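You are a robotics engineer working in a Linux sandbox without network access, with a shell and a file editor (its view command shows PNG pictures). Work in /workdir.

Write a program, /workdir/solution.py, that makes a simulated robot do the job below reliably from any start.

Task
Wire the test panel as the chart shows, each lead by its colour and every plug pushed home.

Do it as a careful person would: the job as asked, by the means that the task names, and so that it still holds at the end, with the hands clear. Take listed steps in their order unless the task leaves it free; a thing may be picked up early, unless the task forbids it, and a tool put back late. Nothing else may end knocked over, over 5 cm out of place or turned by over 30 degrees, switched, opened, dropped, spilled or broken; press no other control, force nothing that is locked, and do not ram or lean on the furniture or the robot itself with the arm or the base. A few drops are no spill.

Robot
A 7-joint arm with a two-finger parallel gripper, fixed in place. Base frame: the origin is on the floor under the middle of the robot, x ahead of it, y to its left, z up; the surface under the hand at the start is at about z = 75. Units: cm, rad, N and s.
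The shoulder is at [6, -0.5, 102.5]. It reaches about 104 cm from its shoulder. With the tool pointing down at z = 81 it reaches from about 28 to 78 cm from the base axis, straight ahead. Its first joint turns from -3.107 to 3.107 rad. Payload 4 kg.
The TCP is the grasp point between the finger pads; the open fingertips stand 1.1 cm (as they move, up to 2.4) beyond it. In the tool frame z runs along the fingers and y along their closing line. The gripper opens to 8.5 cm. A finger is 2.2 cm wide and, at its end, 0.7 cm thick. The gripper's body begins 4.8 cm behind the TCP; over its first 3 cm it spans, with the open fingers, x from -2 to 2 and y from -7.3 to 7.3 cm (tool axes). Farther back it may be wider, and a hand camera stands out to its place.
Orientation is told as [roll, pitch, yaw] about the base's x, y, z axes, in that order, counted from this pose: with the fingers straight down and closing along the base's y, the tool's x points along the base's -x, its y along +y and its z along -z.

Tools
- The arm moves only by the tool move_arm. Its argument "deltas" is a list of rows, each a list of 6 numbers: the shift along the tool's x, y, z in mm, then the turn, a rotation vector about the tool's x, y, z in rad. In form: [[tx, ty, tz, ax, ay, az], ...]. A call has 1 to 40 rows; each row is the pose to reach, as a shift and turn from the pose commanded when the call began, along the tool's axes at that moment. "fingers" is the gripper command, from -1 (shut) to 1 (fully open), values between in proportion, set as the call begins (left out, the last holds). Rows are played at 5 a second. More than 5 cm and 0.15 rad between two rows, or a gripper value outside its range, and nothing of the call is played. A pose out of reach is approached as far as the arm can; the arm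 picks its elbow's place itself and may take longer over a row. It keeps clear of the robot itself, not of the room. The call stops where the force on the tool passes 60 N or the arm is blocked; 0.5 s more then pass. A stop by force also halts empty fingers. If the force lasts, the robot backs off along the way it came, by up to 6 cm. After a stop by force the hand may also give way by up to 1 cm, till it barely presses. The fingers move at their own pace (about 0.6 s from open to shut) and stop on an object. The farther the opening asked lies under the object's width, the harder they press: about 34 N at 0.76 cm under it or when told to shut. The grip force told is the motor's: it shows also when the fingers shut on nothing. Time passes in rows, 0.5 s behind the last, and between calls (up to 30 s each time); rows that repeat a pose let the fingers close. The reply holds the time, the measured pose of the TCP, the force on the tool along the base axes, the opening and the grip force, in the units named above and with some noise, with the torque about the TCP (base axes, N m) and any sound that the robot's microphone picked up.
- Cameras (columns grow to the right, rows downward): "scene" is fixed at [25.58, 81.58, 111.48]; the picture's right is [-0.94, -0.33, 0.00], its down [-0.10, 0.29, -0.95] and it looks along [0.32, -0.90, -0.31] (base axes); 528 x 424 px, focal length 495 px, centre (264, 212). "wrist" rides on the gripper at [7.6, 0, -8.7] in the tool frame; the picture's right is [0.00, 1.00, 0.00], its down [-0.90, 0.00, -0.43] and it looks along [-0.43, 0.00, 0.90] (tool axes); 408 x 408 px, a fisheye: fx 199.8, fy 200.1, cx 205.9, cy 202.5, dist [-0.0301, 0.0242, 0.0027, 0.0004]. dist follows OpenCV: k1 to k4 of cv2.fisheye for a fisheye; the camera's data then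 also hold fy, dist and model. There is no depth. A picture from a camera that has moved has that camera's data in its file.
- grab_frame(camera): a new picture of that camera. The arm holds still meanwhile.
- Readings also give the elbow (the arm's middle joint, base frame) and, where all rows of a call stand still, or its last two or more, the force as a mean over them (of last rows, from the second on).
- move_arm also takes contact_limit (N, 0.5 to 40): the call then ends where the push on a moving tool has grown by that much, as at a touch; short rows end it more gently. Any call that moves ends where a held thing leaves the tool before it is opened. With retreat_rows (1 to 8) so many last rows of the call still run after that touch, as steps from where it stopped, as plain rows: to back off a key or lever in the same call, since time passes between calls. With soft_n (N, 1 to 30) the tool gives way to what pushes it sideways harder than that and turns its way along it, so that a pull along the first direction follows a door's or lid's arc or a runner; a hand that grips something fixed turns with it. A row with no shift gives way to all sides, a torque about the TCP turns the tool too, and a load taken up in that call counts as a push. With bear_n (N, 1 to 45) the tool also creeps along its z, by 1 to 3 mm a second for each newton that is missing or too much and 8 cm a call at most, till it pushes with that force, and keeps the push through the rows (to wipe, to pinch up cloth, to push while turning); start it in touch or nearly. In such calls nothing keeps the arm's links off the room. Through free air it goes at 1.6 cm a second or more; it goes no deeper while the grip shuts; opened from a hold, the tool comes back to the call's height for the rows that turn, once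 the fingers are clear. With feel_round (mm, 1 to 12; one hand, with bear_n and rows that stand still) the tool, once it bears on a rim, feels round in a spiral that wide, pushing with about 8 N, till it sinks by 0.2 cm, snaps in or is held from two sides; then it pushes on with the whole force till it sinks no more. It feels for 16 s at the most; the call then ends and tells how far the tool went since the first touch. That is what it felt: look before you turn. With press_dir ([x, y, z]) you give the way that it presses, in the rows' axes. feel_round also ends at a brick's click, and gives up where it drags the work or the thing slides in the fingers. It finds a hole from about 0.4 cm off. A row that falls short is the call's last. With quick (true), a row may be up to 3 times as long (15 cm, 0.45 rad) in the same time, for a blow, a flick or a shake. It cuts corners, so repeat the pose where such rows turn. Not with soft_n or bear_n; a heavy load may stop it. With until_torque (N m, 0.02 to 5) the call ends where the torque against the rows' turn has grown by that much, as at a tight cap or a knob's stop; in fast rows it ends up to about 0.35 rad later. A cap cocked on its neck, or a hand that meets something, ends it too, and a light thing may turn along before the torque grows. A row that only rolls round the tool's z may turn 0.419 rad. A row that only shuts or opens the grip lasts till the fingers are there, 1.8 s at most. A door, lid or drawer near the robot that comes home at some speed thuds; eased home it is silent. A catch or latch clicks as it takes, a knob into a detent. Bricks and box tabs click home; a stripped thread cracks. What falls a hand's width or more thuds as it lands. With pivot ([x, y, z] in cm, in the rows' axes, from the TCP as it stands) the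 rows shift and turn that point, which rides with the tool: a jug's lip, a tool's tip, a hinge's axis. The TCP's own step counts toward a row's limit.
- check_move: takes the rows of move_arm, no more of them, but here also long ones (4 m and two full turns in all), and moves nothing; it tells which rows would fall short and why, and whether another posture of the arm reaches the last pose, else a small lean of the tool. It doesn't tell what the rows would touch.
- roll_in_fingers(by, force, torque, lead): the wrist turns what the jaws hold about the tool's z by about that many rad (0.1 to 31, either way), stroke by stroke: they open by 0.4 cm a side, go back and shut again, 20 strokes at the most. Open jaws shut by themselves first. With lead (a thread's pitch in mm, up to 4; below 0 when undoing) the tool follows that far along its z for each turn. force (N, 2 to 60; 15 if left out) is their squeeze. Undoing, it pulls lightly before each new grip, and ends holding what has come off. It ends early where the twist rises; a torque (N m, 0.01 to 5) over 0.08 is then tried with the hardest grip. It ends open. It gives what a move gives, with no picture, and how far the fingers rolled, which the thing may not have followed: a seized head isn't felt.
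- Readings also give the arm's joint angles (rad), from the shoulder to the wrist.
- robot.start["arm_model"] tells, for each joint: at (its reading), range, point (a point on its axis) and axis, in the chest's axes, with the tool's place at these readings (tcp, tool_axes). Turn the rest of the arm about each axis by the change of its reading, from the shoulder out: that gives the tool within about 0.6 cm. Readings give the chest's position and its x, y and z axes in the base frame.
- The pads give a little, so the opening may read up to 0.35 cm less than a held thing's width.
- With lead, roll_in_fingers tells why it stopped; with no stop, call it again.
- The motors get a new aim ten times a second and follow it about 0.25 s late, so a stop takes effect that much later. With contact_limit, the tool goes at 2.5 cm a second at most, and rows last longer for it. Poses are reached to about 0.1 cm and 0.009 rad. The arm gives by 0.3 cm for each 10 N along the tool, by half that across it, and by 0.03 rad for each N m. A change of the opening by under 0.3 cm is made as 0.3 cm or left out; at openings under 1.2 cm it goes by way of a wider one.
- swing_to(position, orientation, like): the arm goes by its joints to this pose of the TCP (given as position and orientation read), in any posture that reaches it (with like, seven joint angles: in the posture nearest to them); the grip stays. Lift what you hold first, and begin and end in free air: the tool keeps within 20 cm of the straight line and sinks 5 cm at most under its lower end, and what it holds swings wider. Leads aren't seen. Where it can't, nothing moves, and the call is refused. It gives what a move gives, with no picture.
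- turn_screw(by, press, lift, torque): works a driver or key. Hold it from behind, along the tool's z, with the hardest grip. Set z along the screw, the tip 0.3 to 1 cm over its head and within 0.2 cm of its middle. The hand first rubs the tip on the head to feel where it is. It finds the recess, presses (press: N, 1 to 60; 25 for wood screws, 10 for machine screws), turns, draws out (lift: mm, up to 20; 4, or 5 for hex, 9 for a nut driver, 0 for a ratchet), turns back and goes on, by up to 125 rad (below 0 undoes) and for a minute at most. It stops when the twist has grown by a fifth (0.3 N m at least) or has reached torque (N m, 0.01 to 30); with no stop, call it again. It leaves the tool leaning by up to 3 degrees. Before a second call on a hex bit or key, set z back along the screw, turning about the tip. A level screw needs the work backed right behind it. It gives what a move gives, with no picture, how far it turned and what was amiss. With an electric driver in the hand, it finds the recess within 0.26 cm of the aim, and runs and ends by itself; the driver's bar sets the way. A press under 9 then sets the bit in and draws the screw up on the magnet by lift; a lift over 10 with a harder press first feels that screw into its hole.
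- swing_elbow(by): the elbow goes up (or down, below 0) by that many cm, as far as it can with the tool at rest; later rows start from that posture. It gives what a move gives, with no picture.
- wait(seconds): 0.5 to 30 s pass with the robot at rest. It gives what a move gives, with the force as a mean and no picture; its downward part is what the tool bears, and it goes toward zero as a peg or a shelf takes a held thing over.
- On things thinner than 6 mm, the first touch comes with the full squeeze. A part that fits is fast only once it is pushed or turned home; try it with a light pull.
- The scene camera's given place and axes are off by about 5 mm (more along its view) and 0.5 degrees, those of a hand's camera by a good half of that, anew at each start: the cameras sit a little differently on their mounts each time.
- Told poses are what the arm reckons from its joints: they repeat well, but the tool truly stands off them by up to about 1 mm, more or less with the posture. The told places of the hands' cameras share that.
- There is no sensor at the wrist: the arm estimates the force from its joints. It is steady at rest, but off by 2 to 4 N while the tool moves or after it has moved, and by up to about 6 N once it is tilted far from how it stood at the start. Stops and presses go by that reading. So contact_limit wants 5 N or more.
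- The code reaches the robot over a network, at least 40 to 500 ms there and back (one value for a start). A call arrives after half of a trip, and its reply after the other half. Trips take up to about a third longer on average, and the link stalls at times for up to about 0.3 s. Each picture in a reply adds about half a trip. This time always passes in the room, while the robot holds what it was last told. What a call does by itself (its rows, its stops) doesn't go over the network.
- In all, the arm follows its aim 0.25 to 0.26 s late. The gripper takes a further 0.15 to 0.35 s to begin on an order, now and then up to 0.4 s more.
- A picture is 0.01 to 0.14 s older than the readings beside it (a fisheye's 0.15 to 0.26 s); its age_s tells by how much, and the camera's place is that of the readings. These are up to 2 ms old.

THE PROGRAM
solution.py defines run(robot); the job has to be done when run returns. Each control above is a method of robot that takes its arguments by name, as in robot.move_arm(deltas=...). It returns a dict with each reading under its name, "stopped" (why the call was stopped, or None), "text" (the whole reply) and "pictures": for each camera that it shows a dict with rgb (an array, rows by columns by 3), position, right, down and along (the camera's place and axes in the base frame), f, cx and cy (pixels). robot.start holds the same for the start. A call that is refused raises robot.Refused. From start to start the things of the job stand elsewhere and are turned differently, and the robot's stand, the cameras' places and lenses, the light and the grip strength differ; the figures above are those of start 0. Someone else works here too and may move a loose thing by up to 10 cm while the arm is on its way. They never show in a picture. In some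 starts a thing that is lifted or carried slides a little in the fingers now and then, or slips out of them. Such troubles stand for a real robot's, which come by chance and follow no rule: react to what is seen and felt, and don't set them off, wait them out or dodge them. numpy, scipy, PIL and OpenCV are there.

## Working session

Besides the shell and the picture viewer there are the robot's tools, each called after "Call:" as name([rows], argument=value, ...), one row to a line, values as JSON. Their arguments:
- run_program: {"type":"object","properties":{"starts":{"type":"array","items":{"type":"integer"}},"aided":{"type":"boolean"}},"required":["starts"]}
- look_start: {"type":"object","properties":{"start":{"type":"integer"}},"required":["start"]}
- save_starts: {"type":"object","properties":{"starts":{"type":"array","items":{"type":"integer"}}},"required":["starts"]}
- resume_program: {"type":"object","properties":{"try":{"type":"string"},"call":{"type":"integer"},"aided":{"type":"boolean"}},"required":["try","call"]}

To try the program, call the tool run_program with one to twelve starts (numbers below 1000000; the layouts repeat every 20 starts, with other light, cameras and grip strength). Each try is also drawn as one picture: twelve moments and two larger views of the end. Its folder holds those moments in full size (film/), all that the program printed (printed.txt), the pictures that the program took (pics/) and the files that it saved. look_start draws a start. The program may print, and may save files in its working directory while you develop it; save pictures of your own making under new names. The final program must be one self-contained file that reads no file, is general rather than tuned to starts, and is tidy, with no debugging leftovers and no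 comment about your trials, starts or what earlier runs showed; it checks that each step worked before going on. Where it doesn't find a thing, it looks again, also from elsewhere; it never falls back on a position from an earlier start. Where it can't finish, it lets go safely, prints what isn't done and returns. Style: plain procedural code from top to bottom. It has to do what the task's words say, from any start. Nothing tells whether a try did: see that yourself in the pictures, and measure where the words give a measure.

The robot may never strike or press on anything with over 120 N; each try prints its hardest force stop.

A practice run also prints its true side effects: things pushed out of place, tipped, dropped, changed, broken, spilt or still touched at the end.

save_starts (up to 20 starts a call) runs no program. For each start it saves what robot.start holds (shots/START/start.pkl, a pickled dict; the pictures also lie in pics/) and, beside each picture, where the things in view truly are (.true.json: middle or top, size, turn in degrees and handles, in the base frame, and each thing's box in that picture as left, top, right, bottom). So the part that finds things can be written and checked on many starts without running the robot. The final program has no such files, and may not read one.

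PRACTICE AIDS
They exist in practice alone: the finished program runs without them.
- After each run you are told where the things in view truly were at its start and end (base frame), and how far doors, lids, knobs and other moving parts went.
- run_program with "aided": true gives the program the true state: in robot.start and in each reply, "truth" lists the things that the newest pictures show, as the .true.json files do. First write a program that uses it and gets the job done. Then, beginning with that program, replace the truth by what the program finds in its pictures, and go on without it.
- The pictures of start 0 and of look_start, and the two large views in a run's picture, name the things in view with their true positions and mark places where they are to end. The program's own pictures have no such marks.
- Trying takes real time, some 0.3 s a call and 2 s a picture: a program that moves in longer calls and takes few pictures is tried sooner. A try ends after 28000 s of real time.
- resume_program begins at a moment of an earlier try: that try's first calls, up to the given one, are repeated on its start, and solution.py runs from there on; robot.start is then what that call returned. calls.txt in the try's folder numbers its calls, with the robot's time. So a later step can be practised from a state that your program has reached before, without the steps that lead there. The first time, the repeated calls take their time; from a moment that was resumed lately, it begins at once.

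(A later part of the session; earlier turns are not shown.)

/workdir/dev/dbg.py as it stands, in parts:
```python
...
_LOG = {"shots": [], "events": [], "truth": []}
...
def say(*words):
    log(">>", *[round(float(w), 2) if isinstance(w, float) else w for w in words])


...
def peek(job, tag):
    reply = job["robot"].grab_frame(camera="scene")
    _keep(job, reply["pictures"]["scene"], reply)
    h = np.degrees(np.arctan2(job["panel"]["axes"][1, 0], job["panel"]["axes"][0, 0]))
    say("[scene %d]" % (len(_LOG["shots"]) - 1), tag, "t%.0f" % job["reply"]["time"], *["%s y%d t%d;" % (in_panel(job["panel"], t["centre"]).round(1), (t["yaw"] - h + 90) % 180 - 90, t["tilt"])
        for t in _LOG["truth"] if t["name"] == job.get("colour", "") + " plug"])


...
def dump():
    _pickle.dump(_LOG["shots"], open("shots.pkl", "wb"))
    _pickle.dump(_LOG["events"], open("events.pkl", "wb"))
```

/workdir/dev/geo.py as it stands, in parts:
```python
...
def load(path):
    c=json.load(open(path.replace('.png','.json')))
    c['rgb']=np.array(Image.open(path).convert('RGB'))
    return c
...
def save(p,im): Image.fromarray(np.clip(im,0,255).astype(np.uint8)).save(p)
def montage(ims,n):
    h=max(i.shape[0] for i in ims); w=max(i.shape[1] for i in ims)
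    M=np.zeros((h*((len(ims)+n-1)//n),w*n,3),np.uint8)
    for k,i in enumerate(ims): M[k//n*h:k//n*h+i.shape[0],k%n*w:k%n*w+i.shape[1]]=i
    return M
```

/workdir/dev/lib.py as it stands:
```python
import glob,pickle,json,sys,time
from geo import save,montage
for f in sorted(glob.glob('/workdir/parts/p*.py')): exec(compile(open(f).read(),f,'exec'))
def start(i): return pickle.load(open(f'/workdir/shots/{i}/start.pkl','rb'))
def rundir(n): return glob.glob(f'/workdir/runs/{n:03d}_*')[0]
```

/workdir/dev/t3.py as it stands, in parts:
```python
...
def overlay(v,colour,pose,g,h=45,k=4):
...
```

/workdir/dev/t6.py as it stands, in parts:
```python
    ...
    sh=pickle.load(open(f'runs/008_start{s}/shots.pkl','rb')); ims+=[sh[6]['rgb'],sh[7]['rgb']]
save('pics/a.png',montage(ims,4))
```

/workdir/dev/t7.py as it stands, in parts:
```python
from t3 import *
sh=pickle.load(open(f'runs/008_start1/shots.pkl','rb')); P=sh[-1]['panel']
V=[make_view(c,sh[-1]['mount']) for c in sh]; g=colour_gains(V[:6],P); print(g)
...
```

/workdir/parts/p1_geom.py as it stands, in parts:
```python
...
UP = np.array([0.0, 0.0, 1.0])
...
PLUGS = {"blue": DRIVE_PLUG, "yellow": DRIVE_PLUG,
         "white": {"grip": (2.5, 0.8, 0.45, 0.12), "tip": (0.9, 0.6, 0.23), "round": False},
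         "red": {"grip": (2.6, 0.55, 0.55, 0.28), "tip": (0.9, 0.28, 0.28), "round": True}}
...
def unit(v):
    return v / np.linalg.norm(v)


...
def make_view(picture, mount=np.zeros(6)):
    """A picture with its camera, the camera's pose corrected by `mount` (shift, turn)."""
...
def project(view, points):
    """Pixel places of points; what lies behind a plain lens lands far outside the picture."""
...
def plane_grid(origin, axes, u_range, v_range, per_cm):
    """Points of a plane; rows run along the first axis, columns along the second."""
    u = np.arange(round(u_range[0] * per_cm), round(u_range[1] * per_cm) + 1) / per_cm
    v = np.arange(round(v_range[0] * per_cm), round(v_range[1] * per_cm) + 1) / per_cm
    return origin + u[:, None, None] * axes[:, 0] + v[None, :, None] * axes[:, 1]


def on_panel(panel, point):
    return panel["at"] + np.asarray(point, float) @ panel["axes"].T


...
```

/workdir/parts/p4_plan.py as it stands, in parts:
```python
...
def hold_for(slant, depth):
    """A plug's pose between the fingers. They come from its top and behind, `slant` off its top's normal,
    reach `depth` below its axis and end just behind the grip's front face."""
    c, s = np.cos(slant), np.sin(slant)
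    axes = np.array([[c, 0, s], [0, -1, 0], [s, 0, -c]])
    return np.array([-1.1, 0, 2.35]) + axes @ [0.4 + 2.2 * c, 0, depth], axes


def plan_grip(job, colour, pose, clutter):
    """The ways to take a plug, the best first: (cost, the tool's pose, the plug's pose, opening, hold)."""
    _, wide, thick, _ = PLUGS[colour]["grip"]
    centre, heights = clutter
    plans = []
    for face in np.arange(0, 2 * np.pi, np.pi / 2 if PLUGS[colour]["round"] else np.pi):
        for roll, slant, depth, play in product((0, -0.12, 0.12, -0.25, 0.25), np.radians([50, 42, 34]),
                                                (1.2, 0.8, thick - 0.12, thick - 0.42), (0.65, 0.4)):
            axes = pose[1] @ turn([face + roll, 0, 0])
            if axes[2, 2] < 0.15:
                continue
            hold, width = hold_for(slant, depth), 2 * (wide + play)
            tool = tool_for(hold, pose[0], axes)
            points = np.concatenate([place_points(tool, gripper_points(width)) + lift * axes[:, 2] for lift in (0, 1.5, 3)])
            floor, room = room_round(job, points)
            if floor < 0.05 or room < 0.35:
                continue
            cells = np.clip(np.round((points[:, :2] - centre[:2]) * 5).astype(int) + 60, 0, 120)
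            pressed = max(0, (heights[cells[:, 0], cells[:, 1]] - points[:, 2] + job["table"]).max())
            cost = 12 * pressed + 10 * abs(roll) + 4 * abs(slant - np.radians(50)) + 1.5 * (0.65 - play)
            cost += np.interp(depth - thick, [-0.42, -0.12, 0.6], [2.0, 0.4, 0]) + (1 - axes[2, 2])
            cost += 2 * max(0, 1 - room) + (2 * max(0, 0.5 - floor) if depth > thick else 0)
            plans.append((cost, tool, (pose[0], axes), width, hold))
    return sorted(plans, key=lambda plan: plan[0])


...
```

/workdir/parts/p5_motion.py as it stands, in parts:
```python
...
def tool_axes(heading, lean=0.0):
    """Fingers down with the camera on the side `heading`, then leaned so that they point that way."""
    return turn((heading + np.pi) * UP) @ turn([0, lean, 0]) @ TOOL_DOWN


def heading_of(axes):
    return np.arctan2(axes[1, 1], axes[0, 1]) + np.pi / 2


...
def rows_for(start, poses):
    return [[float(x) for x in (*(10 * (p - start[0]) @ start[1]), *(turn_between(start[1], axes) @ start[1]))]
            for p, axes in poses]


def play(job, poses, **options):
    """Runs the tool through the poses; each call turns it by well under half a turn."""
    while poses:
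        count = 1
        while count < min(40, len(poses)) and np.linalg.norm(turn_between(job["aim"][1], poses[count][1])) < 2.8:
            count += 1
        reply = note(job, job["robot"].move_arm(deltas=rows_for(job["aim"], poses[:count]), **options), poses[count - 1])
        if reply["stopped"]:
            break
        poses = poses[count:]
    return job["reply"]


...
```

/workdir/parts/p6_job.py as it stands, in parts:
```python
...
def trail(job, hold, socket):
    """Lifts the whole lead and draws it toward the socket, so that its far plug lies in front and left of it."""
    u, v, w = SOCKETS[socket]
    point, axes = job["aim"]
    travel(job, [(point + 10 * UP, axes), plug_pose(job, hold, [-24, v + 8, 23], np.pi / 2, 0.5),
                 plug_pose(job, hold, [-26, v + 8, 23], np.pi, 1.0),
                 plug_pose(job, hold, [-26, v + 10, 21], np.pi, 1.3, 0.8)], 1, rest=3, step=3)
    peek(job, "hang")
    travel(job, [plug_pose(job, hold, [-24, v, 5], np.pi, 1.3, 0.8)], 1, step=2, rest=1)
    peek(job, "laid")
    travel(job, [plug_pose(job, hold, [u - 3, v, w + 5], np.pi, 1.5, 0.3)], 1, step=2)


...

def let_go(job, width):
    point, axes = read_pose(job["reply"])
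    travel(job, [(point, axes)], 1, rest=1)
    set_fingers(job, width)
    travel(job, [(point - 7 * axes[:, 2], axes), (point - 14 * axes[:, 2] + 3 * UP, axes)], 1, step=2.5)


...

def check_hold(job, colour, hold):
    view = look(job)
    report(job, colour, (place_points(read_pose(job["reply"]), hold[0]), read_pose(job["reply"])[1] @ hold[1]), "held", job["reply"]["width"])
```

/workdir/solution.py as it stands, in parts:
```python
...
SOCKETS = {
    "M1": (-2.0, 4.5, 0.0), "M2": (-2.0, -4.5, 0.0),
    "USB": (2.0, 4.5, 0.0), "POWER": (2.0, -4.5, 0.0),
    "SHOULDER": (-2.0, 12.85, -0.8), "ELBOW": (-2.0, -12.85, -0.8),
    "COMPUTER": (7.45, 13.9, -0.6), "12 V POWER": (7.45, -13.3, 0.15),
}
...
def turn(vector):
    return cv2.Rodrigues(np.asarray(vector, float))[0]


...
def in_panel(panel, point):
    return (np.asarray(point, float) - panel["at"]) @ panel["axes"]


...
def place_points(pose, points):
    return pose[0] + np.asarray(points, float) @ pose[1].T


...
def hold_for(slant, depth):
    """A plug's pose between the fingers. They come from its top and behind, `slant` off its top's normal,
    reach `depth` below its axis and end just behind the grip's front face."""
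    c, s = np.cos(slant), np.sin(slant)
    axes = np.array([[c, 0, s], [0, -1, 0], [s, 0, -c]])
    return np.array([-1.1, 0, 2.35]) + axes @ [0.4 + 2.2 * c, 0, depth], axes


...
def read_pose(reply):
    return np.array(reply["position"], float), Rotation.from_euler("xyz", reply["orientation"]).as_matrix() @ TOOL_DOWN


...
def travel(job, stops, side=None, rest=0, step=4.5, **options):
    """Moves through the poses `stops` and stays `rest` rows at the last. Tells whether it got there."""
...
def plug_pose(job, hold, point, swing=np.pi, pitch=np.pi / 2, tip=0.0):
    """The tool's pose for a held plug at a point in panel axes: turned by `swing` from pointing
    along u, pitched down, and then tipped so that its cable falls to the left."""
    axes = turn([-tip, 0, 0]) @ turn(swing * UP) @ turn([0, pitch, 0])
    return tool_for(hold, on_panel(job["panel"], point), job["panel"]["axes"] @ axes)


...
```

```bash
cd /workdir; cut -c1-200 runs/010_start0/log.txt | tail -n +16; grep '>>' runs/010_start3/log.txt | grep -v shot; grep '>>' runs/010_start10/log.txt | grep -v shot
cat > dev/show.py <<'E'
import sys,glob,pickle; sys.path.insert(0,'dev')
from geo import *
a=sys.argv[1].split('_')
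run=glob.glob(f'runs/{int(a[0]):03d}_'+('start'+a[1] if len(a)>1 else '*'))[0]
sh=pickle.load(open(run+'/shots.pkl','rb'))
idx=eval(sys.argv[2]) if len(sys.argv)>2 else range(len(sh))
ims=[]
for i in idx:
    im=sh[i]['rgb']
    if im.shape[1]>408: im=(255*(im[8:416,60:468]/255)**0.7).astype(np.uint8)
    im=im.copy(); cv2.putText(im,str(i),(2,14),0,.5,(255,255,0)); ims.append(im)
save('pics/a.png',montage(ims,int(sys.argv[3]) if len(sys.argv)>3 else 4))
E
python3 dev/show.py 10_0 'range(8,16)'
```

```text
   t24.4 [-25.99  17.98  15.99] [-0.    0.    3.14] F [-1.5, -0.6, -1.6] w 3.04 q [ 0.23  0.42 -0.55  1.7   0.24  1.08 -0.86] el 141.02  
>> [shot 6]
   t28.1 [-26.06 -18.05  15.99] [-0.    0.    3.14] F [-0.8, 0.0, 0.2] w 3.04 q [-0.64  0.26 -0.39  1.9   0.11  1.    0.19] el 143.2  
>> [shot 7]
>>   spotted white 0.63 [-20.32 -26.21  -3.97]
>>   spotted white 0.59 [-12.93   5.21  -3.97]
>>   option 0.4
>>   option 0.4
   t33.4 [-26.48 -14.27   2.36] [ 0.   -0.13  1.31] F [0.0, -0.3, -0.5] w 3.04 q [-0.36  0.48 -0.03  2.14 -0.23  0.54 -1.3 ] el 139.81  
>> [shot 8]
   t36.0 [-16.06 -19.05   3.52] [ 0.   -0.26  2.1 ] F [-0.3, -0.7, -1.0] w 3.04 q [-0.51  0.76 -0.22  1.54 -0.02  1.05 -0.7 ] el 133.19  
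>> [shot 9]
>>   outline 0.92
>>   faces [-19.8 -24.6  -4.1] rpy [   1.    4. -102.] err(d,w,n) [-0.05 -0.12 -0.07] yaw 0.7 tilt -3.6 [(2.9, 0), (4.5, 37), (3.79, -71), (4.6, -37)]
>>   plan 0.4 width 2.9 hold [0.32 0.   3.53] slant 50.0 up 1.0
   t41.5 [-19.57 -23.12   1.04] [0.   0.88 1.36] F [-1.4, 1.1, 0.7] w 3.04 q [ 0.61  1.02  0.73  1.82  0.32  0.77 -2.13] el 124.1  
>> [shot 10]
>>   confirm 0.98 [ 0.19 -0.01 -0.  ]
   t42.6 [-19.53 -23.12  -0.95] [0.   0.88 1.36] F [-1.3, -0.9, -0.1] w 3.04 q [ 0.6   1.07  0.72  1.81  0.31  0.74 -2.14] el 122.4  
   t44.4 [-19.54 -23.13  -1.92] [0.   0.88 1.36] F [-0.4, -0.4, -0.3] w 3.04 q [ 0.6   1.09  0.71  1.8   0.3   0.73 -2.15] el 121.6  
   t46.3 [-19.54 -23.12  -1.9 ] [0.   0.88 1.36] F [-0.5, -0.3, 0.3] w 1.6 q [ 0.6   1.09  0.71  1.8   0.3   0.73 -2.15] el 121.6  
>>   gripped 1.6 [ 0.23 -0.    3.51] short [ 0.06 -0.02  0.05]
   t48.1 [-19.55 -23.09   3.06] [0.   0.87 1.36] F [-1.0, 0.5, -1.1] w 1.6 q [ 0.61  0.97  0.73  1.82  0.35  0.8  -2.12] el 125.81  
>> [shot 11]
>>   held [-19.9 -24.5   1. ] rpy [   0.   -0. -102.] err(d,w,n) [-0.04  0.07  0.05] yaw 0.8 tilt -0.1 1.6
   t53.6 [-23.13   4.26  23.48] [-0.    0.47 -2.24] F [-1.2, -2.0, -1.1] w 1.6 q [ 1.96 -0.76  1.19  2.04  0.73  1.   -0.08] el 133.28  
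   t63.6 [-27.26  16.88  23.29] [-0.84 -0.29  0.31] F [-2.2, 0.0, 1.2] w 1.6 q [1.36 0.55 0.35 1.59 0.59 1.5  2.12] el 138.32  
>> [scene 12] hang t64 [-19.8  15.5   0.5] y-56 t5; [-25.6  15.4  21.8] y88 t46;
   t66.5 [-25.28   6.8    7.28] [-0.84 -0.29  0.31] F [-2.0, -0.2, -0.8] w 1.6 q [1.24 0.72 0.38 2.01 0.73 0.95 1.83] el 133.99  
>> [scene 13] laid t66 [-17.4  15.3  -3.5] y41 t92; [-23.6   5.3   5.8] y88 t46;
   t69.6 [-2.88  5.35  7.86] [-0.36 -0.59  0.21] F [-2.3, -0.4, -0.3] w 1.6 q [0.75 0.66 0.44 1.86 0.9  0.3  1.95] el 135.4  
   t71.2 [-1.07  4.43  6.2 ] [-0.  -0.7 -0. ] F [-1.4, -0.2, 0.6] w 1.6 q [ 0.7   0.7   0.61  1.98  0.9  -0.21  1.86] el 134.4  
>> [shot 14]
>>   held [1.  4.4 4.7] rpy  err(d,w,n) [-0.08  0.01  0.05] yaw 0.8 tilt -0.8 1.6
   t72.9 [-0.04  4.44  4.16] [-0.  -0.7 -0. ] F [-1.5, -1.6, 0.5] w 1.6 q [ 0.7   0.77  0.64  1.96  0.86 -0.26  1.86] el 132.41  
   t75.0 [-0.11  4.42  3.63] [ 0.  -0.7 -0. ] F [-1.7, -0.2, 1.6] w 1.6 q [ 0.72  0.79  0.67  1.97  0.83 -0.3   1.87] el 131.69  stopped in row 8: the force on the tool changed by as much as was aske
>>   poke 0 0 0.1 [-1.7, -0.2, 1.6] []
   t76.2 [0.15 4.5  4.06] [ 0.  -0.7 -0. ] F [-1.4, -1.0, 0.1] w 1.6 q [ 0.69  0.77  0.63  1.95  0.87 -0.25  1.86] el 132.41  
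   t78.0 [0.08 4.52 3.76] [-0.  -0.7 -0. ] F [-2.0, -1.8, 1.2] w 1.6 q [ 0.7   0.78  0.64  1.95  0.86 -0.26  1.86] el 132.11  stopped in row 6: the force on the tool changed by as much as was aske
>>   poke 0.18 0 -0.02 [-2.0, -1.8, 1.2] []
   t79.2 [-0.25  4.52  4.07] [-0.   -0.7   0.01] F [-1.8, -0.3, 0.5] w 1.6 q [ 0.7   0.77  0.64  1.96  0.87 -0.27  1.87] el 132.4  
   t81.0 [-0.24  4.46  3.83] [ 0.  -0.7  0. ] F [-2.2, -0.8, 1.1] w 1.6 q [ 0.71  0.78  0.66  1.97  0.85 -0.29  1.87] el 132.11  stopped in row 6: the force on the tool changed by as much as was aske
>>   poke -0.18 0 -0.09 [-2.2, -0.8, 1.1] []
   t82.2 [0.32 4.47 4.17] [ 0.  -0.7 -0. ] F [-2.5, -1.3, 0.5] w 1.6 q [ 0.69  0.77  0.63  1.95  0.87 -0.26  1.86] el 132.41  
   t84.0 [0.28 4.51 3.83] [-0.  -0.7 -0. ] F [-3.6, -1.1, 1.4] w 1.6 q [ 0.7   0.78  0.64  1.95  0.86 -0.26  1.86] el 132.11  stopped in row 6: the force on the tool changed by as much as was aske
>>   poke 0.36 0 -0.09 [-3.6, -1.1, 1.4] []
   t85.1 [-0.38  4.48  4.07] [ 0.  -0.7  0. ] F [-3.1, -1.7, 0.2] w 1.6 q [ 0.71  0.77  0.65  1.97  0.86 -0.28  1.87] el 132.38  
   t87.0 [-0.39  4.52  3.83] [-0.   -0.7   0.01] F [-4.0, -2.1, 1.0] w 1.6 q [ 0.73  0.79  0.68  1.98  0.83 -0.3   1.88] el 131.92  stopped in row 7: the force on the tool changed by as much as was as
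>>   poke -0.36 0 -0.1 [-4.0, -2.1, 1.0] []
   t88.0 [-0.37  4.49  3.84] [-0.   -0.7   0.01] F [-3.0, -2.3, 0.7] w 1.6 q [ 0.71  0.78  0.66  1.97  0.85 -0.28  1.87] el 132.11  
   t90.0 [-0.37  4.49  3.85] [-0.   -0.7   0.01] F [-3.0, -2.1, 0.3] w 2.89 q [ 0.71  0.78  0.66  1.97  0.85 -0.28  1.87] el 132.11  
   t92.1 [-9.36  4.44 17.54] [-0.   -0.7   0.01] F [-2.4, -1.7, 0.0] w 2.89 q [0.52 0.26 0.22 2.1  0.92 0.19 1.96] el 142.99  
>> [scene 15] first in t92 [-13.4  15.4  -3.3] y-16 t74; [ 6.8  2.4 -2.7] y-32 t90;
>> panel [ 21.75 -61.59  79.39] 0.9117875 37 0.11 [1.   1.02 1.11]
>> ===== white
>>   spotted white 0.61 [-14.25  -7.25  -3.97]
>>   spotted white 0.55 [-14.25 -39.    -3.97]
>>   option 0.4
>>   option 0.4
>>   outline 0.88
>>   faces [-14.2  -8.6  -4.1] rpy [ 0.  4. 90.] err(d,w,n) [-0.03  0.06 -0.09] yaw -0.3 tilt -4.0 [(2.84, 0), (3.83, 38), (3.58, 71), (4.11, -37)]
>>   plan 0.4 width 2.9 hold [0.32 0.   3.53] slant 50.0 up 1.0
>>   confirm 0.99 [ 0.11 -0.01 -0.  ]
>>   gripped 1.6 [0.31 0.   3.48] short [ 0.05  0.01 -0.02]
>>   held [-14.3  -8.6   1. ] rpy [ 0. -0. 90.] err(d,w,n) [-0.05 -0.01 -0.06] yaw -0.3 tilt -0.0 1.6
>> [scene 12] hang t67 [-25.7  15.3  21.9] y89 t48; [-19.8  17.7   0.2] y-36 t2;
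>> [scene 13] laid t71 [-23.7   5.4   5.9] y89 t48; [-17.7  16.8  -3.6] y38 t90;
>>   held [1.  4.5 4.7] rpy  err(d,w,n) [-0.04  0.01 -0.  ] yaw 0.9 tilt -0.9 1.6
>>   poke 0 0 0.01 [-0.9, 1.1, -0.5] []
>>   poke 0.18 0 -0.1 [0.0, 0.6, -0.2] []
>>   poke -0.18 0 -0.17 [-0.2, 2.3, -1.1] []
>>   poke 0.36 0 -0.17 [-0.8, 3.1, 0.4] []
>>   poke -0.36 0 -0.17 [-0.5, 2.3, 0.2] []
>> [scene 15] first in t101 [4.6 3.8 1. ] y-57 t90; [-13.7  15.9  -3.3] y-14 t76;
>> panel [66.47 16.73 79.4 ] 0.907638 38 0.16 [1.   0.96 0.99]
>> ===== white
>>   spotted white 0.61 [-10.5   -5.    -3.97]
>>   spotted white 0.57 [-13.82 -36.71  -3.97]
>>   option 2.66
>>   option 0.4
>>   outline 0.93
>>   faces [-13.5 -35.4  -4. ] rpy [ -2.   1. -95.] err(d,w,n) [-0.07 -0.12  0.04] yaw 1.3 tilt -1.4 [(3.25, -1), (3.4, 36), (3.57, 79), (3.88, -12)]
>>   plan 0.4 width 2.9 hold [0.32 0.   3.53] slant 50.0 up 1.0
>>   confirm 0.98 [ 0.14 -0.05  0.  ]
>>   gripped 1.61 [ 0.33 -0.    3.51] short [ 0.01 -0.06 -0.02]
>>   held [-13.6 -35.5   1. ] rpy [ -0.  -0. -95.] err(d,w,n) [-0.17 -0.01  0.02] yaw 0.1 tilt -0.0 1.61
>> [scene 12] hang t57 [-20.7   8.4   2.9] y66 t7; [-25.3  12.6  23.9] y87 t32;
>> [scene 13] laid t58 [-19.9  10.    2.5] y70 t3; [-25.3  12.5  23.8] y87 t32;
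>>   held [0.9 4.5 4.8] rpy  err(d,w,n) [-0.17 -0.02  0.01] yaw 1.2 tilt -1.9 1.61
>>   poke 0 0 -0.05 [2.9, -0.6, -0.9] []
>>   poke 0.18 0 -0.08 [-0.1, 1.0, -0.6] []
>>   poke -0.18 0 -0.06 [1.1, -0.6, -0.4] []
>>   poke 0.36 0 -0.1 [0.9, -0.3, -0.8] []
>>   poke -0.36 0 0.02 [1.9, 0.1, -0.6] []
>> [scene 15] first in t84 [-12.9   8.9  -3.4] y-5 t83; [6.1 1.5 0.9] y-14 t94;
```

View /workdir/pics/a.png

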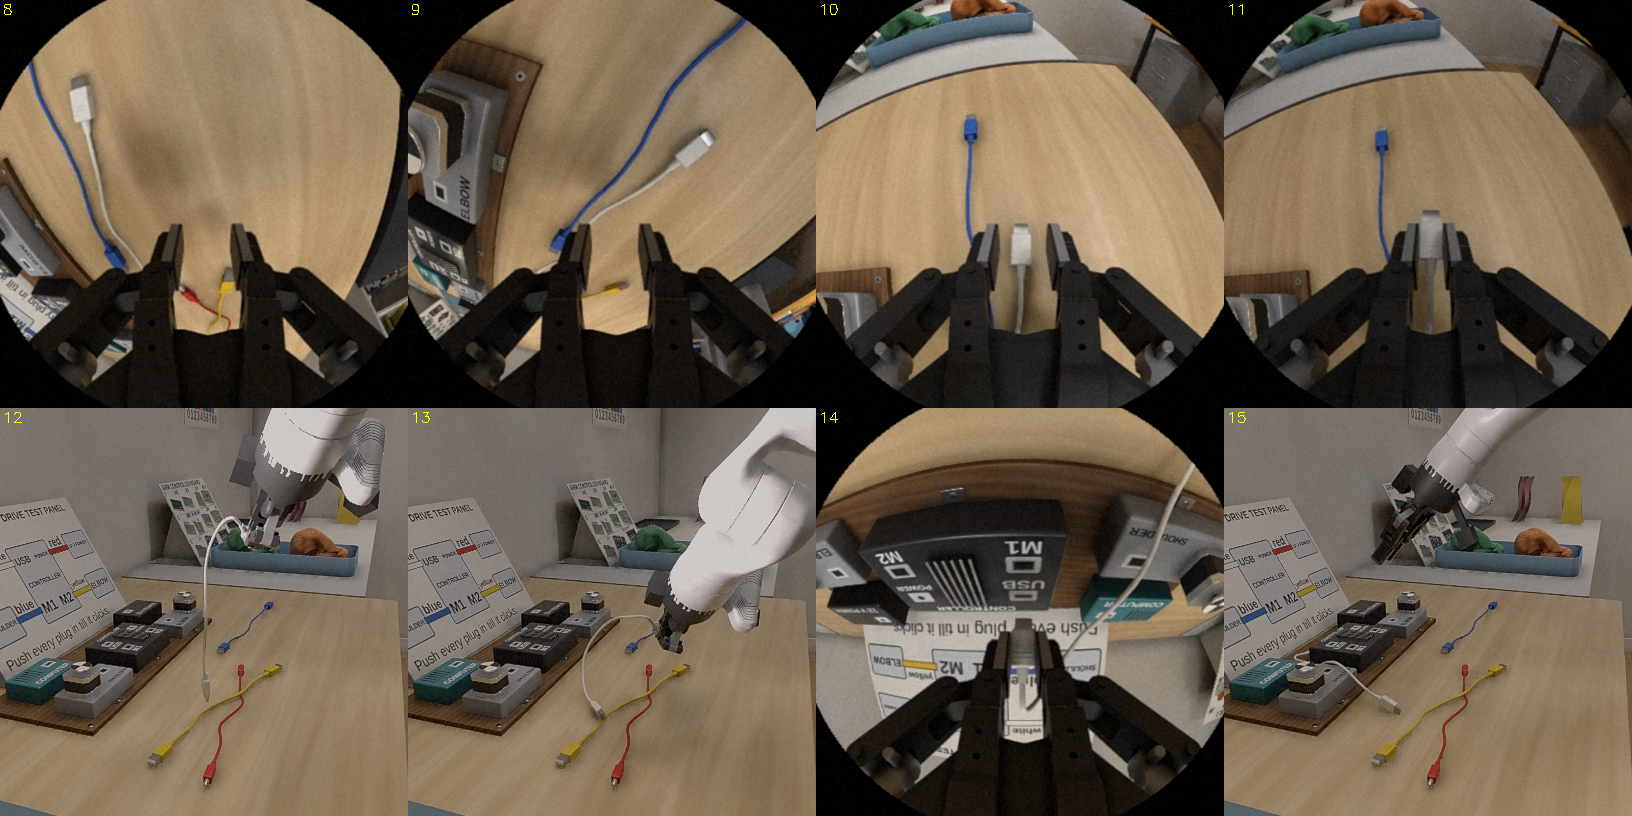

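```bash
cd /workdir; cut -c1-110 runs/010_start0/calls.txt | sed -n 30,40p; grep -B3 -A6 'scene 12' runs/010_start10/log.txt | cut -c1-220
cat > dev/resume.py <<'E'


def resumed(robot, run, **more):
    shots = _pickle.load(open("/workdir/runs/%s/shots.pkl" % run, "rb")) if False else None
E
python3 - <<'E'
import pickle,numpy as np
sh=pickle.load(open('runs/010_start0/shots.pkl','rb')); c=sh[-1]
print({k:(v.tolist()) for k,v in c['panel'].items()},c['mount'].tolist(),c['gains'].tolist())
E
```

```text
30 63.6 s move_arm
31 63.7 s grab_frame
32 66.5 s move_arm
33 66.6 s grab_frame
34 69.6 s move_arm
35 71.2 s move_arm
36 71.3 s grab_frame
37 72.9 s move_arm
38 75.0 s move_arm
39 76.2 s move_arm
40 78.0 s move_arm
>>   held [-13.6 -35.5   1. ] rpy [ -0.  -0. -95.] err(d,w,n) [-0.17 -0.01  0.02] yaw 0.1 tilt -0.0 1.61
   t53.4 [-22.31   3.44  23.93] [-0.    0.46 -2.11] F [1.3, -0.1, 0.4] w 1.61 q [ 2.28 -0.18  1.92  1.94 -0.18  0.79  0.81] el 144.01  
   t57.4 [-26.1   12.62  26.44] [-0.02 -0.14  0.  ] F [0.3, -0.1, -1.0] w 1.65 q [ 3.06 -0.62  1.69  1.52  0.76  1.54  1.78] el 137.01  
>> [scene 12] hang t57 [-20.7   8.4   2.9] y66 t7; [-25.3  12.6  23.9] y87 t32;
   t58.3 [-26.1   12.58  26.27] [-0.03 -0.14  0.  ] F [1.2, -1.1, -1.4] w 1.61 q [ 3.06 -0.71  1.57  1.52  0.86  1.62  1.69] el 134.67  
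>> [scene 13] laid t58 [-19.9  10.    2.5] y70 t3; [-25.3  12.5  23.8] y87 t32;
   t60.0 [-19.36  10.37  21.09] [-0.1  -0.28  0.04] F [0.6, -0.7, -0.7] w 1.61 q [ 3.06 -0.76  1.7   1.62  1.05  1.51  1.71] el 133.39  
   t62.8 [-1.09  4.48  6.32] [ 0.  -0.7  0. ] F [0.3, -0.6, -2.7] w 1.61 q [ 2.93 -1.03  2.    1.87  1.92  1.08  1.33] el 124.51  
>> [shot 14]
>>   held [0.9 4.5 4.8] rpy  err(d,w,n) [-0.17 -0.02  0.01] yaw 1.2 tilt -1.9 1.61
{'at': [66.54166414327163, 6.766048310710437, 79.46794334176813], 'axes': [[0.9999999841738542, 0.0001779109081135789, 0.0], [-0.00017791090811357876, 0.9999999841738542, 0.0], [0.0, 0.0, 1.0]]} [-0.08456354334551287, 0.01017446969247644, 0.5225013760695482, 4.4101762654043945e-05, 0.002869813381959383, 0.001243570231769531] [1.0, 1.0487267915075924, 1.1231278631958685]
```

```bash
cd /workdir; cat >> dev/dbg.py <<'E'
    _pickle.dump(_LOG["jobs"], open("jobs.pkl", "wb"))


_LOG["jobs"] = {}
_note2 = note


def note(job, reply, aim=None):
    _note2(job, reply, aim)
    _LOG["jobs"][round(reply["time"], 1)] = _pickle.dumps({k: v for k, v in job.items() if k not in ("robot", "reply", "views")})
    return reply


def resumed(robot):
    job = _pickle.loads(STATE); job["robot"] = robot
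    aim = job["aim"]
    note(job, robot.move_arm(deltas=[[0] * 6]), aim)
    return job
E
cat > dev/mk.py <<'E'
"""mk.py main [run_start time]: builds solution.py; with a run, embeds the job state at that time and prints the call number"""
import sys,glob,pickle
text=''.join(open(f).read() for f in sorted(glob.glob('parts/p*.py')))+open('dev/dbg.py').read()
if len(sys.argv)>2:
    n,s=sys.argv[2].split('_'); run=f'runs/{int(n):03d}_start{s}'; t=float(sys.argv[3])
    jobs=pickle.load(open(run+'/jobs.pkl','rb')); key=min(jobs,key=lambda k:abs(k-t))
    text+='\nSTATE = %r\n'%jobs[key]
    calls=[l.split() for l in open(run+'/calls.txt') if l[0].isdigit()]
    print(run,min((c for c in calls if c[3]=='move_arm'),key=lambda c:abs(float(c[1])-key)),key)
text+=open(f'dev/{sys.argv[1]}.py').read()
compile(text,'solution.py','exec'); open('solution.py','w').write(text)
E
cat > dev/main4.py <<'E'


def run(robot):
    job = {"robot": robot, "arm": {"points": [np.array([0,0,90.])]*2}, "heard": [], "seated": [], "colour": "white"}
    job["panel"] = {'at': np.array([66.54166414327163, 6.766048310710437, 79.46794334176813]), 'axes': turn([0,0,-0.000178])}
    job["mount"] = np.zeros(6)
    note(job, robot.move_arm(deltas=[[0] * 6]))
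    hold = (np.array([0.23, 0, 3.51]), hold_for(np.radians(50), 0.3)[1]); u, v, w = SOCKETS["USB"]; tip = 0.9
    def height():
        return in_panel(job["panel"], place_points(read_pose(job["reply"]), hold[0]))[2] - w
    for du, dv in [(0.05, 0.05), (0.15, 0), (-0.05, 0), (0.25, 0), (-0.15, 0), (0.05, 0.15), (0.05, -0.15), (0.05, 0.25)]:
        travel(job, [plug_pose(job, hold, [u + du, v + dv, w + tip + 0.35])], 1, rest=2, step=1.0)
        job["heard"] = []
        for limit in (7, 7, 7, 7):
            travel(job, [plug_pose(job, hold, [u + du, v + dv, w - 1])], 1, rest=1, step=0.15, contact_limit=limit)
            print("  poke", du, dv, limit, round(tip - height(), 2), job["reply"]["contact_force"], job["heard"], job["reply"]["position"])
            if limit == 7 and job["heard"]: break
        if not job["heard"]:
            travel(job, [plug_pose(job, hold, [u + du, v + dv, w - 1])], 1, rest=1, step=0.15, contact_limit=16)
            print("  push", du, dv, 16, round(tip - height(), 2), job["reply"]["contact_force"], job["heard"], job["reply"]["position"])
        travel(job, [plug_pose(job, hold, [u + du, v + dv, w + tip + 0.6])], 1, rest=1, step=0.3)
    peek(job, "end")
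E
python3 dev/mk.py main4
```

```text
(no output)
```

Call:
resume_program(try="runs/010_start0", call=35, aided=true)

```text
start 0: the program ran to its end; ended at 164 s after 58 calls; force stops 0; side effects: white drive lead b is still touched; picture: runs/011_start0/film.png
truly, at the start (base frame, cm): blue lead middle [50.6, -17.6, 75.4]; blue plug middle [51.8, -2.8, 75.6], turned -4.0 degrees; blue plug middle [49.6, -32.4, 75.6], turned -4.0 degrees; yellow lead middle [45.6, 18.5, 75.5]; yellow plug middle [48.7, 32.9, 75.6], turned -8.0 degrees; yellow plug middle [40.8, 4.4, 75.6], turned -21.0 degrees; white lead middle [49.9, -3.6, 75.3]; white plug middle [53.3, 10.7, 75.4], turned -13.0 degrees; white plug middle [46.8, -17.9, 75.4], turned -13.0 degrees; red lead middle [43.5, 20.3, 75.3]; red plug middle [41.7, 34.9, 75.5], turned 6.0 degrees; red plug middle [46.0, 5.9, 75.5], turned 13.0 degrees
truly, at the end (base frame, cm): blue lead middle [50.6, -17.6, 75.4]; blue plug middle [51.8, -2.8, 75.6], turned -4.0 degrees; blue plug middle [49.6, -32.4, 75.6], turned -4.0 degrees; yellow lead middle [45.6, 18.5, 75.5]; yellow plug middle [48.7, 32.9, 75.6], turned -8.0 degrees; yellow plug middle [40.8, 4.4, 75.6], turned -22.0 degrees; white lead middle [65.3, 16.7, 81.1]; white plug middle [53.5, 22.0, 76.1], turned -17.0 degrees; white plug middle [68.4, 11.6, 82.4], turned -90.0 degrees; red lead middle [43.5, 20.3, 75.3]; red plug middle [41.7, 34.9, 75.5], turned 6.0 degrees; red plug middle [46.0, 5.9, 75.5], turned 14.0 degrees; wiring chart middle [89.0, 3.1, 88.3], turned -89.0 degrees
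0.05 0.05 7 0.26 [-1.3, -1.7, -0.6] [] [66.49, 11.27, 82.93]
  poke 0.05 0.05 7 0.25 [-2.1, -1.7, 1.2] [] [66.52, 11.27, 82.96]
  push 0.05 0.05 16 0.63 [-1.5, -1.1, -2.7] [] [66.53, 11.27, 82.58]
  poke 0.15 0 7 0.09 [-2.4, -1.2, 1.9] [] [66.53, 11.3, 83.1]
  poke 0.15 0 7 0.09 [-4.8, -1.1, 2.5] [] [66.55, 11.32, 83.11]
  poke 0.15 0 7 0.07 [-2.6, -0.8, 1.7] [] [66.6, 11.31, 83.14]
  poke 0.15 0 7 0.1 [-1.8, -1.3, 1.9] [] [66.58, 11.32, 83.1]
  push 0.15 0 16 0.39 [-2.1, -0.4, 1.5] [] [66.76, 11.3, 82.8]
  poke -0.05 0 7 -0.04 [-3.2, -0.8, 1.7] [] [66.3, 11.25, 83.26]
  poke -0.05 0 7 -0.04 [-2.8, -0.9, 1.2] [] [66.31, 11.23, 83.24]
  poke -0.05 0 7 -0.04 [-3.0, -0.9, 1.4] [] [66.29, 11.27, 83.26]
  poke -0.05 0 7 -0.04 [-2.9, -1.2, 1.2] [] [66.31, 11.26, 83.24]
  push -0.05 0 16 -0.03 [-2.6, -0.9, 0.9] [] [66.47, 11.3, 83.23]
  poke 0.25 0 7 -0.01 [-2.8, -1.3, 1.4] [] [66.6, 11.23, 83.23]
  poke 0.25 0 7 -0.01 [-2.6, -1.1, 2.5] [] [66.59, 11.22, 83.23]
  poke 0.25 0 7 -0.01 [-2.6, -1.4, 2.2] [] [66.57, 11.22, 83.22]
  poke 0.25 0 7 -0.01 [-2.9, -0.9, 2.5] [] [66.57, 11.22, 83.22]
  push 0.25 0 16 0.35 [-0.8, -1.3, 1.5] [] [66.8, 11.29, 82.84]
  poke -0.15 0 7 0.02 [-3.6, -1.2, 0.4] [] [66.09, 11.24, 83.21]
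  poke -0.15 0 7 0.02 [-3.9, -1.4, 1.8] [] [66.05, 11.18, 83.2]
  poke -0.15 0 7 -0.01 [-3.2, -1.2, 1.4] [] [66.12, 11.27, 83.21]
  poke -0.15 0 7 0.02 [-2.3, -1.9, 1.2] [] [66.19, 11.09, 83.2]
  push -0.15 0 16 0.05 [-2.6, -2.2, 0.4] [] [66.21, 11.21, 83.14]
  poke 0.05 0.15 7 0.05 [-2.1, -1.2, 0.2] [] [66.45, 11.45, 83.16]
  poke 0.05 0.15 7 0.05 [-2.0, -1.5, 0.2] [] [66.45, 11.44, 83.15]
  poke 0.05 0.15 7 0.05 [-2.2, -1.1, -0.1] [] [66.42, 11.43, 83.16]
  poke 0.05 0.15 7 0.05 [-2.5, -1.0, 0.5] [] [66.43, 11.44, 83.15]
  push 0.05 0.15 16 0.1 [-1.8, -0.9, -0.3] [] [66.55, 11.43, 83.11]
  poke 0.05 -0.15 7 0.11 [-2.8, -0.1, -0.1] [] [66.45, 11.1, 83.11]
  poke 0.05 -0.15 7 0.1 [-3.4, -0.4, 0.0] [] [66.43, 11.1, 83.11]
  poke 0.05 -0.15 7 0.09 [-2.8, -0.5, -0.9] [] [66.39, 11.12, 83.11]
  poke 0.05 -0.15 7 0.1 [-2.9, -1.2, 0.9] [] [66.51, 11.08, 83.1]
  push 0.05 -0.15 16 0.15 [-2.5, -1.0, -0.3] [] [66.49, 11.15, 83.05]
  poke 0.05 0.25 7 0.17 [-2.3, -1.1, 0.7] [] [66.47, 11.49, 83.05]
  poke 0.05 0.25 7 0.14 [-3.1, -3.5, 1.4] [] [66.47, 11.38, 83.08]
  poke 0.05 0.25 7 0.16 [-2.5, -2.7, 0.7] [] [66.44, 11.53, 83.06]
  poke 0.05 0.25 7 0.17 [-2.2, -2.2, 0.0] [] [66.55, 11.52, 83.05]
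  push 0.05 0.25 16 0.21 [-1.5, -1.1, 0.0] [] [66.58, 11.48, 82.99]
```

```bash
cd /workdir; head -12 runs/011_start0/log.txt | cut -c1-130; tail -2 runs/011_start0/log.txt; head -5 runs/011_start0/printed.txt; cat > dev/t8.py <<'E'
from t3 import *
sh=pickle.load(open('runs/010_start0/shots.pkl','rb')); P=sh[-1]['panel']; ims=[]
for i,name in ((4,'USB'),(1,'USB'),(4,'POWER'),(4,'M1')):
    v=make_view(sh[i],sh[-1]['mount'])
    g=plane_grid(on_panel(P,SOCKETS[name]),P['axes'],(-1.6,1.6),(-1.6,1.6),100)
    ims.append(cv2.remap(v['rgb'],*np.moveaxis(project(v,g).astype(np.float32),2,0),cv2.INTER_CUBIC)[::-1,::-1])
ev=pickle.load(open('runs/010_start0/events.pkl','rb'))
for i in (8,9,11,14):
    v=make_view(sh[i],sh[-1]['mount']); e=ev[0] if i<10 else [e for e in ev if e[3]==i][0]
    ims.append(overlay(v,'white',e[2],sh[-1]['gains'],40,4)[0])
save('pics/a.png',montage([i.clip(0,255).astype(np.uint8) for i in ims],4))
E
python3 dev/t8.py
```

```text
   t72.0 [-1.08  4.45  6.19] [-0.  -0.7 -0. ] F [-1.3, -0.2, 0.6] w 1.6 q [ 0.7   0.7   0.61  1.98  0.9  -0.21  1.86] el 134.39  
   t73.5 [0.01 4.61 4.14] [-0.  -0.7 -0. ] F [-1.6, -1.5, 1.0] w 1.6 q [ 0.7   0.77  0.64  1.95  0.86 -0.26  1.86] el 132.42  
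   t75.7 [-0.05  4.48  3.64] [ 0.  -0.7 -0. ] F [-1.9, -0.9, 2.0] w 1.6 q [ 0.71  0.79  0.66  1.96  0.84 -0.29  1.87] el 131.8  st
   t77.1 [-0.04  4.51  3.65] [ 0.  -0.7 -0. ] F [-2.3, -1.3, 3.0] w 1.6 q [ 0.72  0.79  0.67  1.97  0.83 -0.3   1.88] el 131.71  s
   t78.8 [-0.05  4.5   3.46] [ 0.  -0.7 -0. ] F [-1.3, -1.7, -0.6] w 1.6 q [ 0.72  0.8   0.67  1.96  0.83 -0.3   1.87] el 131.6  s
   t80.4 [-0.02  4.5   3.49] [-0.  -0.7  0. ] F [-2.1, -1.7, 1.2] w 1.6 q [ 0.7   0.79  0.65  1.96  0.85 -0.27  1.86] el 131.8  st
   t82.9 [-0.01  4.5   3.11] [ 0.  -0.7 -0. ] F [-1.5, -1.1, -2.7] w 1.6 q [ 0.71  0.8   0.66  1.96  0.84 -0.3   1.87] el 131.5  s
   t84.7 [-0.07  4.66  4.53] [-0.  -0.7  0. ] F [-2.1, -1.9, -0.6] w 1.6 q [ 0.7   0.76  0.63  1.96  0.87 -0.25  1.86] el 132.69  
   t85.8 [0.06 4.57 4.27] [-0.  -0.7  0. ] F [-2.8, -1.7, -0.2] w 1.6 q [ 0.7   0.77  0.64  1.95  0.87 -0.25  1.86] el 132.49  
   t88.2 [-0.01  4.53  3.63] [-0.  -0.7  0. ] F [-2.4, -1.2, 1.9] w 1.6 q [ 0.72  0.8   0.67  1.96  0.83 -0.29  1.87] el 131.71  s
   t89.5 [0.01 4.55 3.64] [-0.  -0.7  0. ] F [-4.8, -1.1, 2.5] w 1.6 q [ 0.72  0.79  0.66  1.96  0.84 -0.28  1.87] el 131.69  stop
   t91.1 [0.06 4.54 3.67] [-0.   -0.7   0.01] F [-2.6, -0.8, 1.7] w 1.6 q [ 0.7   0.79  0.65  1.96  0.86 -0.28  1.87] el 131.91  s
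   t163.4 [-0.11  4.79  4.26] [-0.01 -0.7   0.  ] F [-2.1, -1.1, 0.7] w 1.6 q [ 0.71  0.77  0.65  1.96  0.88 -0.25  1.84] el 132.41  
>> [scene 0] end t163 [-13.   15.2  -3.4] y-16 t74; [1.9 4.7 2.9] y-89 t20;
  poke 0.05 0.05 7 0.09 [-1.9, -0.9, 2.0] [] [66.49, 11.25, 83.11]
  poke 0.05 0.05 7 0.07 [-2.3, -1.3, 3.0] [] [66.5, 11.28, 83.12]
  poke 0.05 0.05 7 0.26 [-1.3, -1.7, -0.6] [] [66.49, 11.27, 82.93]
  poke 0.05 0.05 7 0.25 [-2.1, -1.7, 1.2] [] [66.52, 11.27, 82.96]
  push 0.05 0.05 16 0.63 [-1.5, -1.1, -2.7] [] [66.53, 11.27, 82.58]
```

View /workdir/pics/a.png

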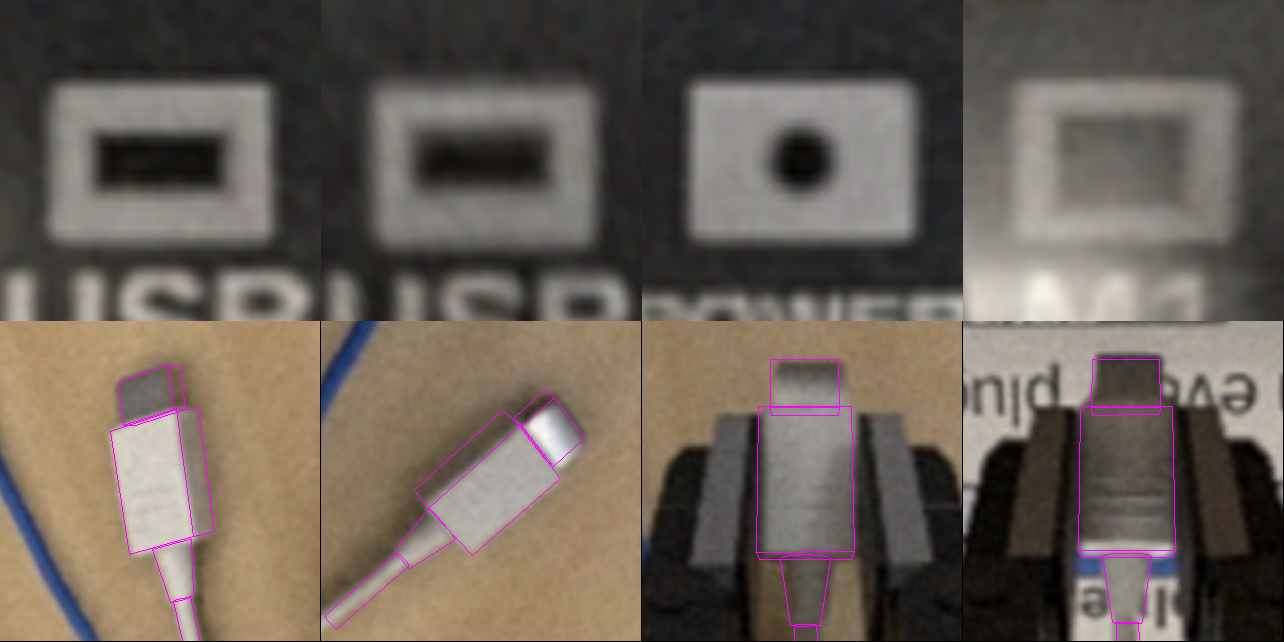

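```bash
cd /workdir; python3 - <<'E'
p='parts/p5_motion.py'; s=open(p).read()
s=s.replace('''        reply = note(job, job["robot"].move_arm(deltas=rows_for(job["aim"], poses[:count]), **options), poses[count - 1])
        if reply["stopped"]:
            break
''','''        start = job["aim"]
        reply = note(job, job["robot"].move_arm(deltas=rows_for(start, poses[:count]), **options), poses[count - 1])
        if reply["stopped"]:
            if "row's line" in reply["stopped"]:
                line = unit(poses[count - 1][0] - start[0])
                job["aim"] = (start[0] + line * ((job["aim"][0] - start[0]) @ line), poses[count - 1][1])
            break
''')
open(p,'w').write(s)
p='parts/p4_plan.py'; s=open(p).read()
s=s.replace("[0.4 + 2.2 * c, 0, depth]","[0.3 + 2.2 * c, 0, depth]").replace("thick - 0.12, thick - 0.42","thick - 0.08, thick - 0.4").replace("[-0.42, -0.12, 0.6]","[-0.4, -0.08, 0.6]").replace("floor < 0.05","floor < 0.03")
open(p,'w').write(s)
p='parts/p6_job.py'; s=open(p).read()
a=s.index('    travel(job, [(point + 10 * UP, axes), plug_pose'); b=s.index('def let_go')
s=s[:a]+'''    upright = tool_axes(heading_of(axes))
    travel(job, [(point + 8 * UP, upright), plug_pose(job, hold, [-20, v + 12, 21], np.pi / 2, 0.87),
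                 plug_pose(job, hold, [-21, v + 12, 21], np.pi, 0.87)], 1, rest=2, step=3)
    peek(job, "hang")
    travel(job, [plug_pose(job, hold, [-23, v + 9, 17], np.pi, 1.1, 0.5),
                 plug_pose(job, hold, [-23, v, 5], np.pi, 1.2, 0.7)], 1, step=2, rest=1)
    peek(job, "laid")
    travel(job, [plug_pose(job, hold, [u - 3, v, w + 5], np.pi, 1.5, 0.3)], 1, step=2)


def push_home(job, colour, hold, socket):
    """Sets the plug on the socket and pushes it in. Tells whether it clicked."""
    place = np.array(SOCKETS[socket])
    tip = PLUGS[colour]["tip"][0]

    def offset():
        return in_panel(job["panel"], place_points(read_pose(job["reply"]), hold[0])) - place

    travel(job, [plug_pose(job, hold, place + [0, 0, tip + 2.5])], 1, rest=2, step=3)
    check_hold(job, colour, hold)
    job["heard"], drift = [], np.zeros(3)
    for du in (0.05, 0.25, -0.15):
        for height in (1.0, 0.35):
            travel(job, [plug_pose(job, hold, place + drift + [du, 0, tip + height])], 1, rest=2, step=0.5)
            drift[:2] += 0.8 * ([du, 0] - offset()[:2])
        travel(job, [plug_pose(job, hold, place + drift + [du, 0, -1.3])], 1, rest=1, step=0.2, contact_limit=17)
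        say("  push", du, drift, offset(), job["reply"]["contact_force"], job["heard"])
        if "snap" not in job["heard"] and offset()[2] < tip - 0.3:
            point, axes = read_pose(job["reply"])
            travel(job, [(point - 2.2 * UP, axes)], 1, rest=2, step=0.2, contact_limit=32)
            say("  again", offset(), job["reply"]["contact_force"], job["heard"])
        check_hold(job, colour, hold)
        if "snap" in job["heard"]:
            return True
    return False


'''+s[b:]
s=s.replace('''def check_hold(job, colour, hold):
''','''def check_hold(job, colour, hold):
    job["hold"] = hold
''')
open(p,'w').write(s)
E
python3 dev/mk.py main3
```

```text
(no output)
```

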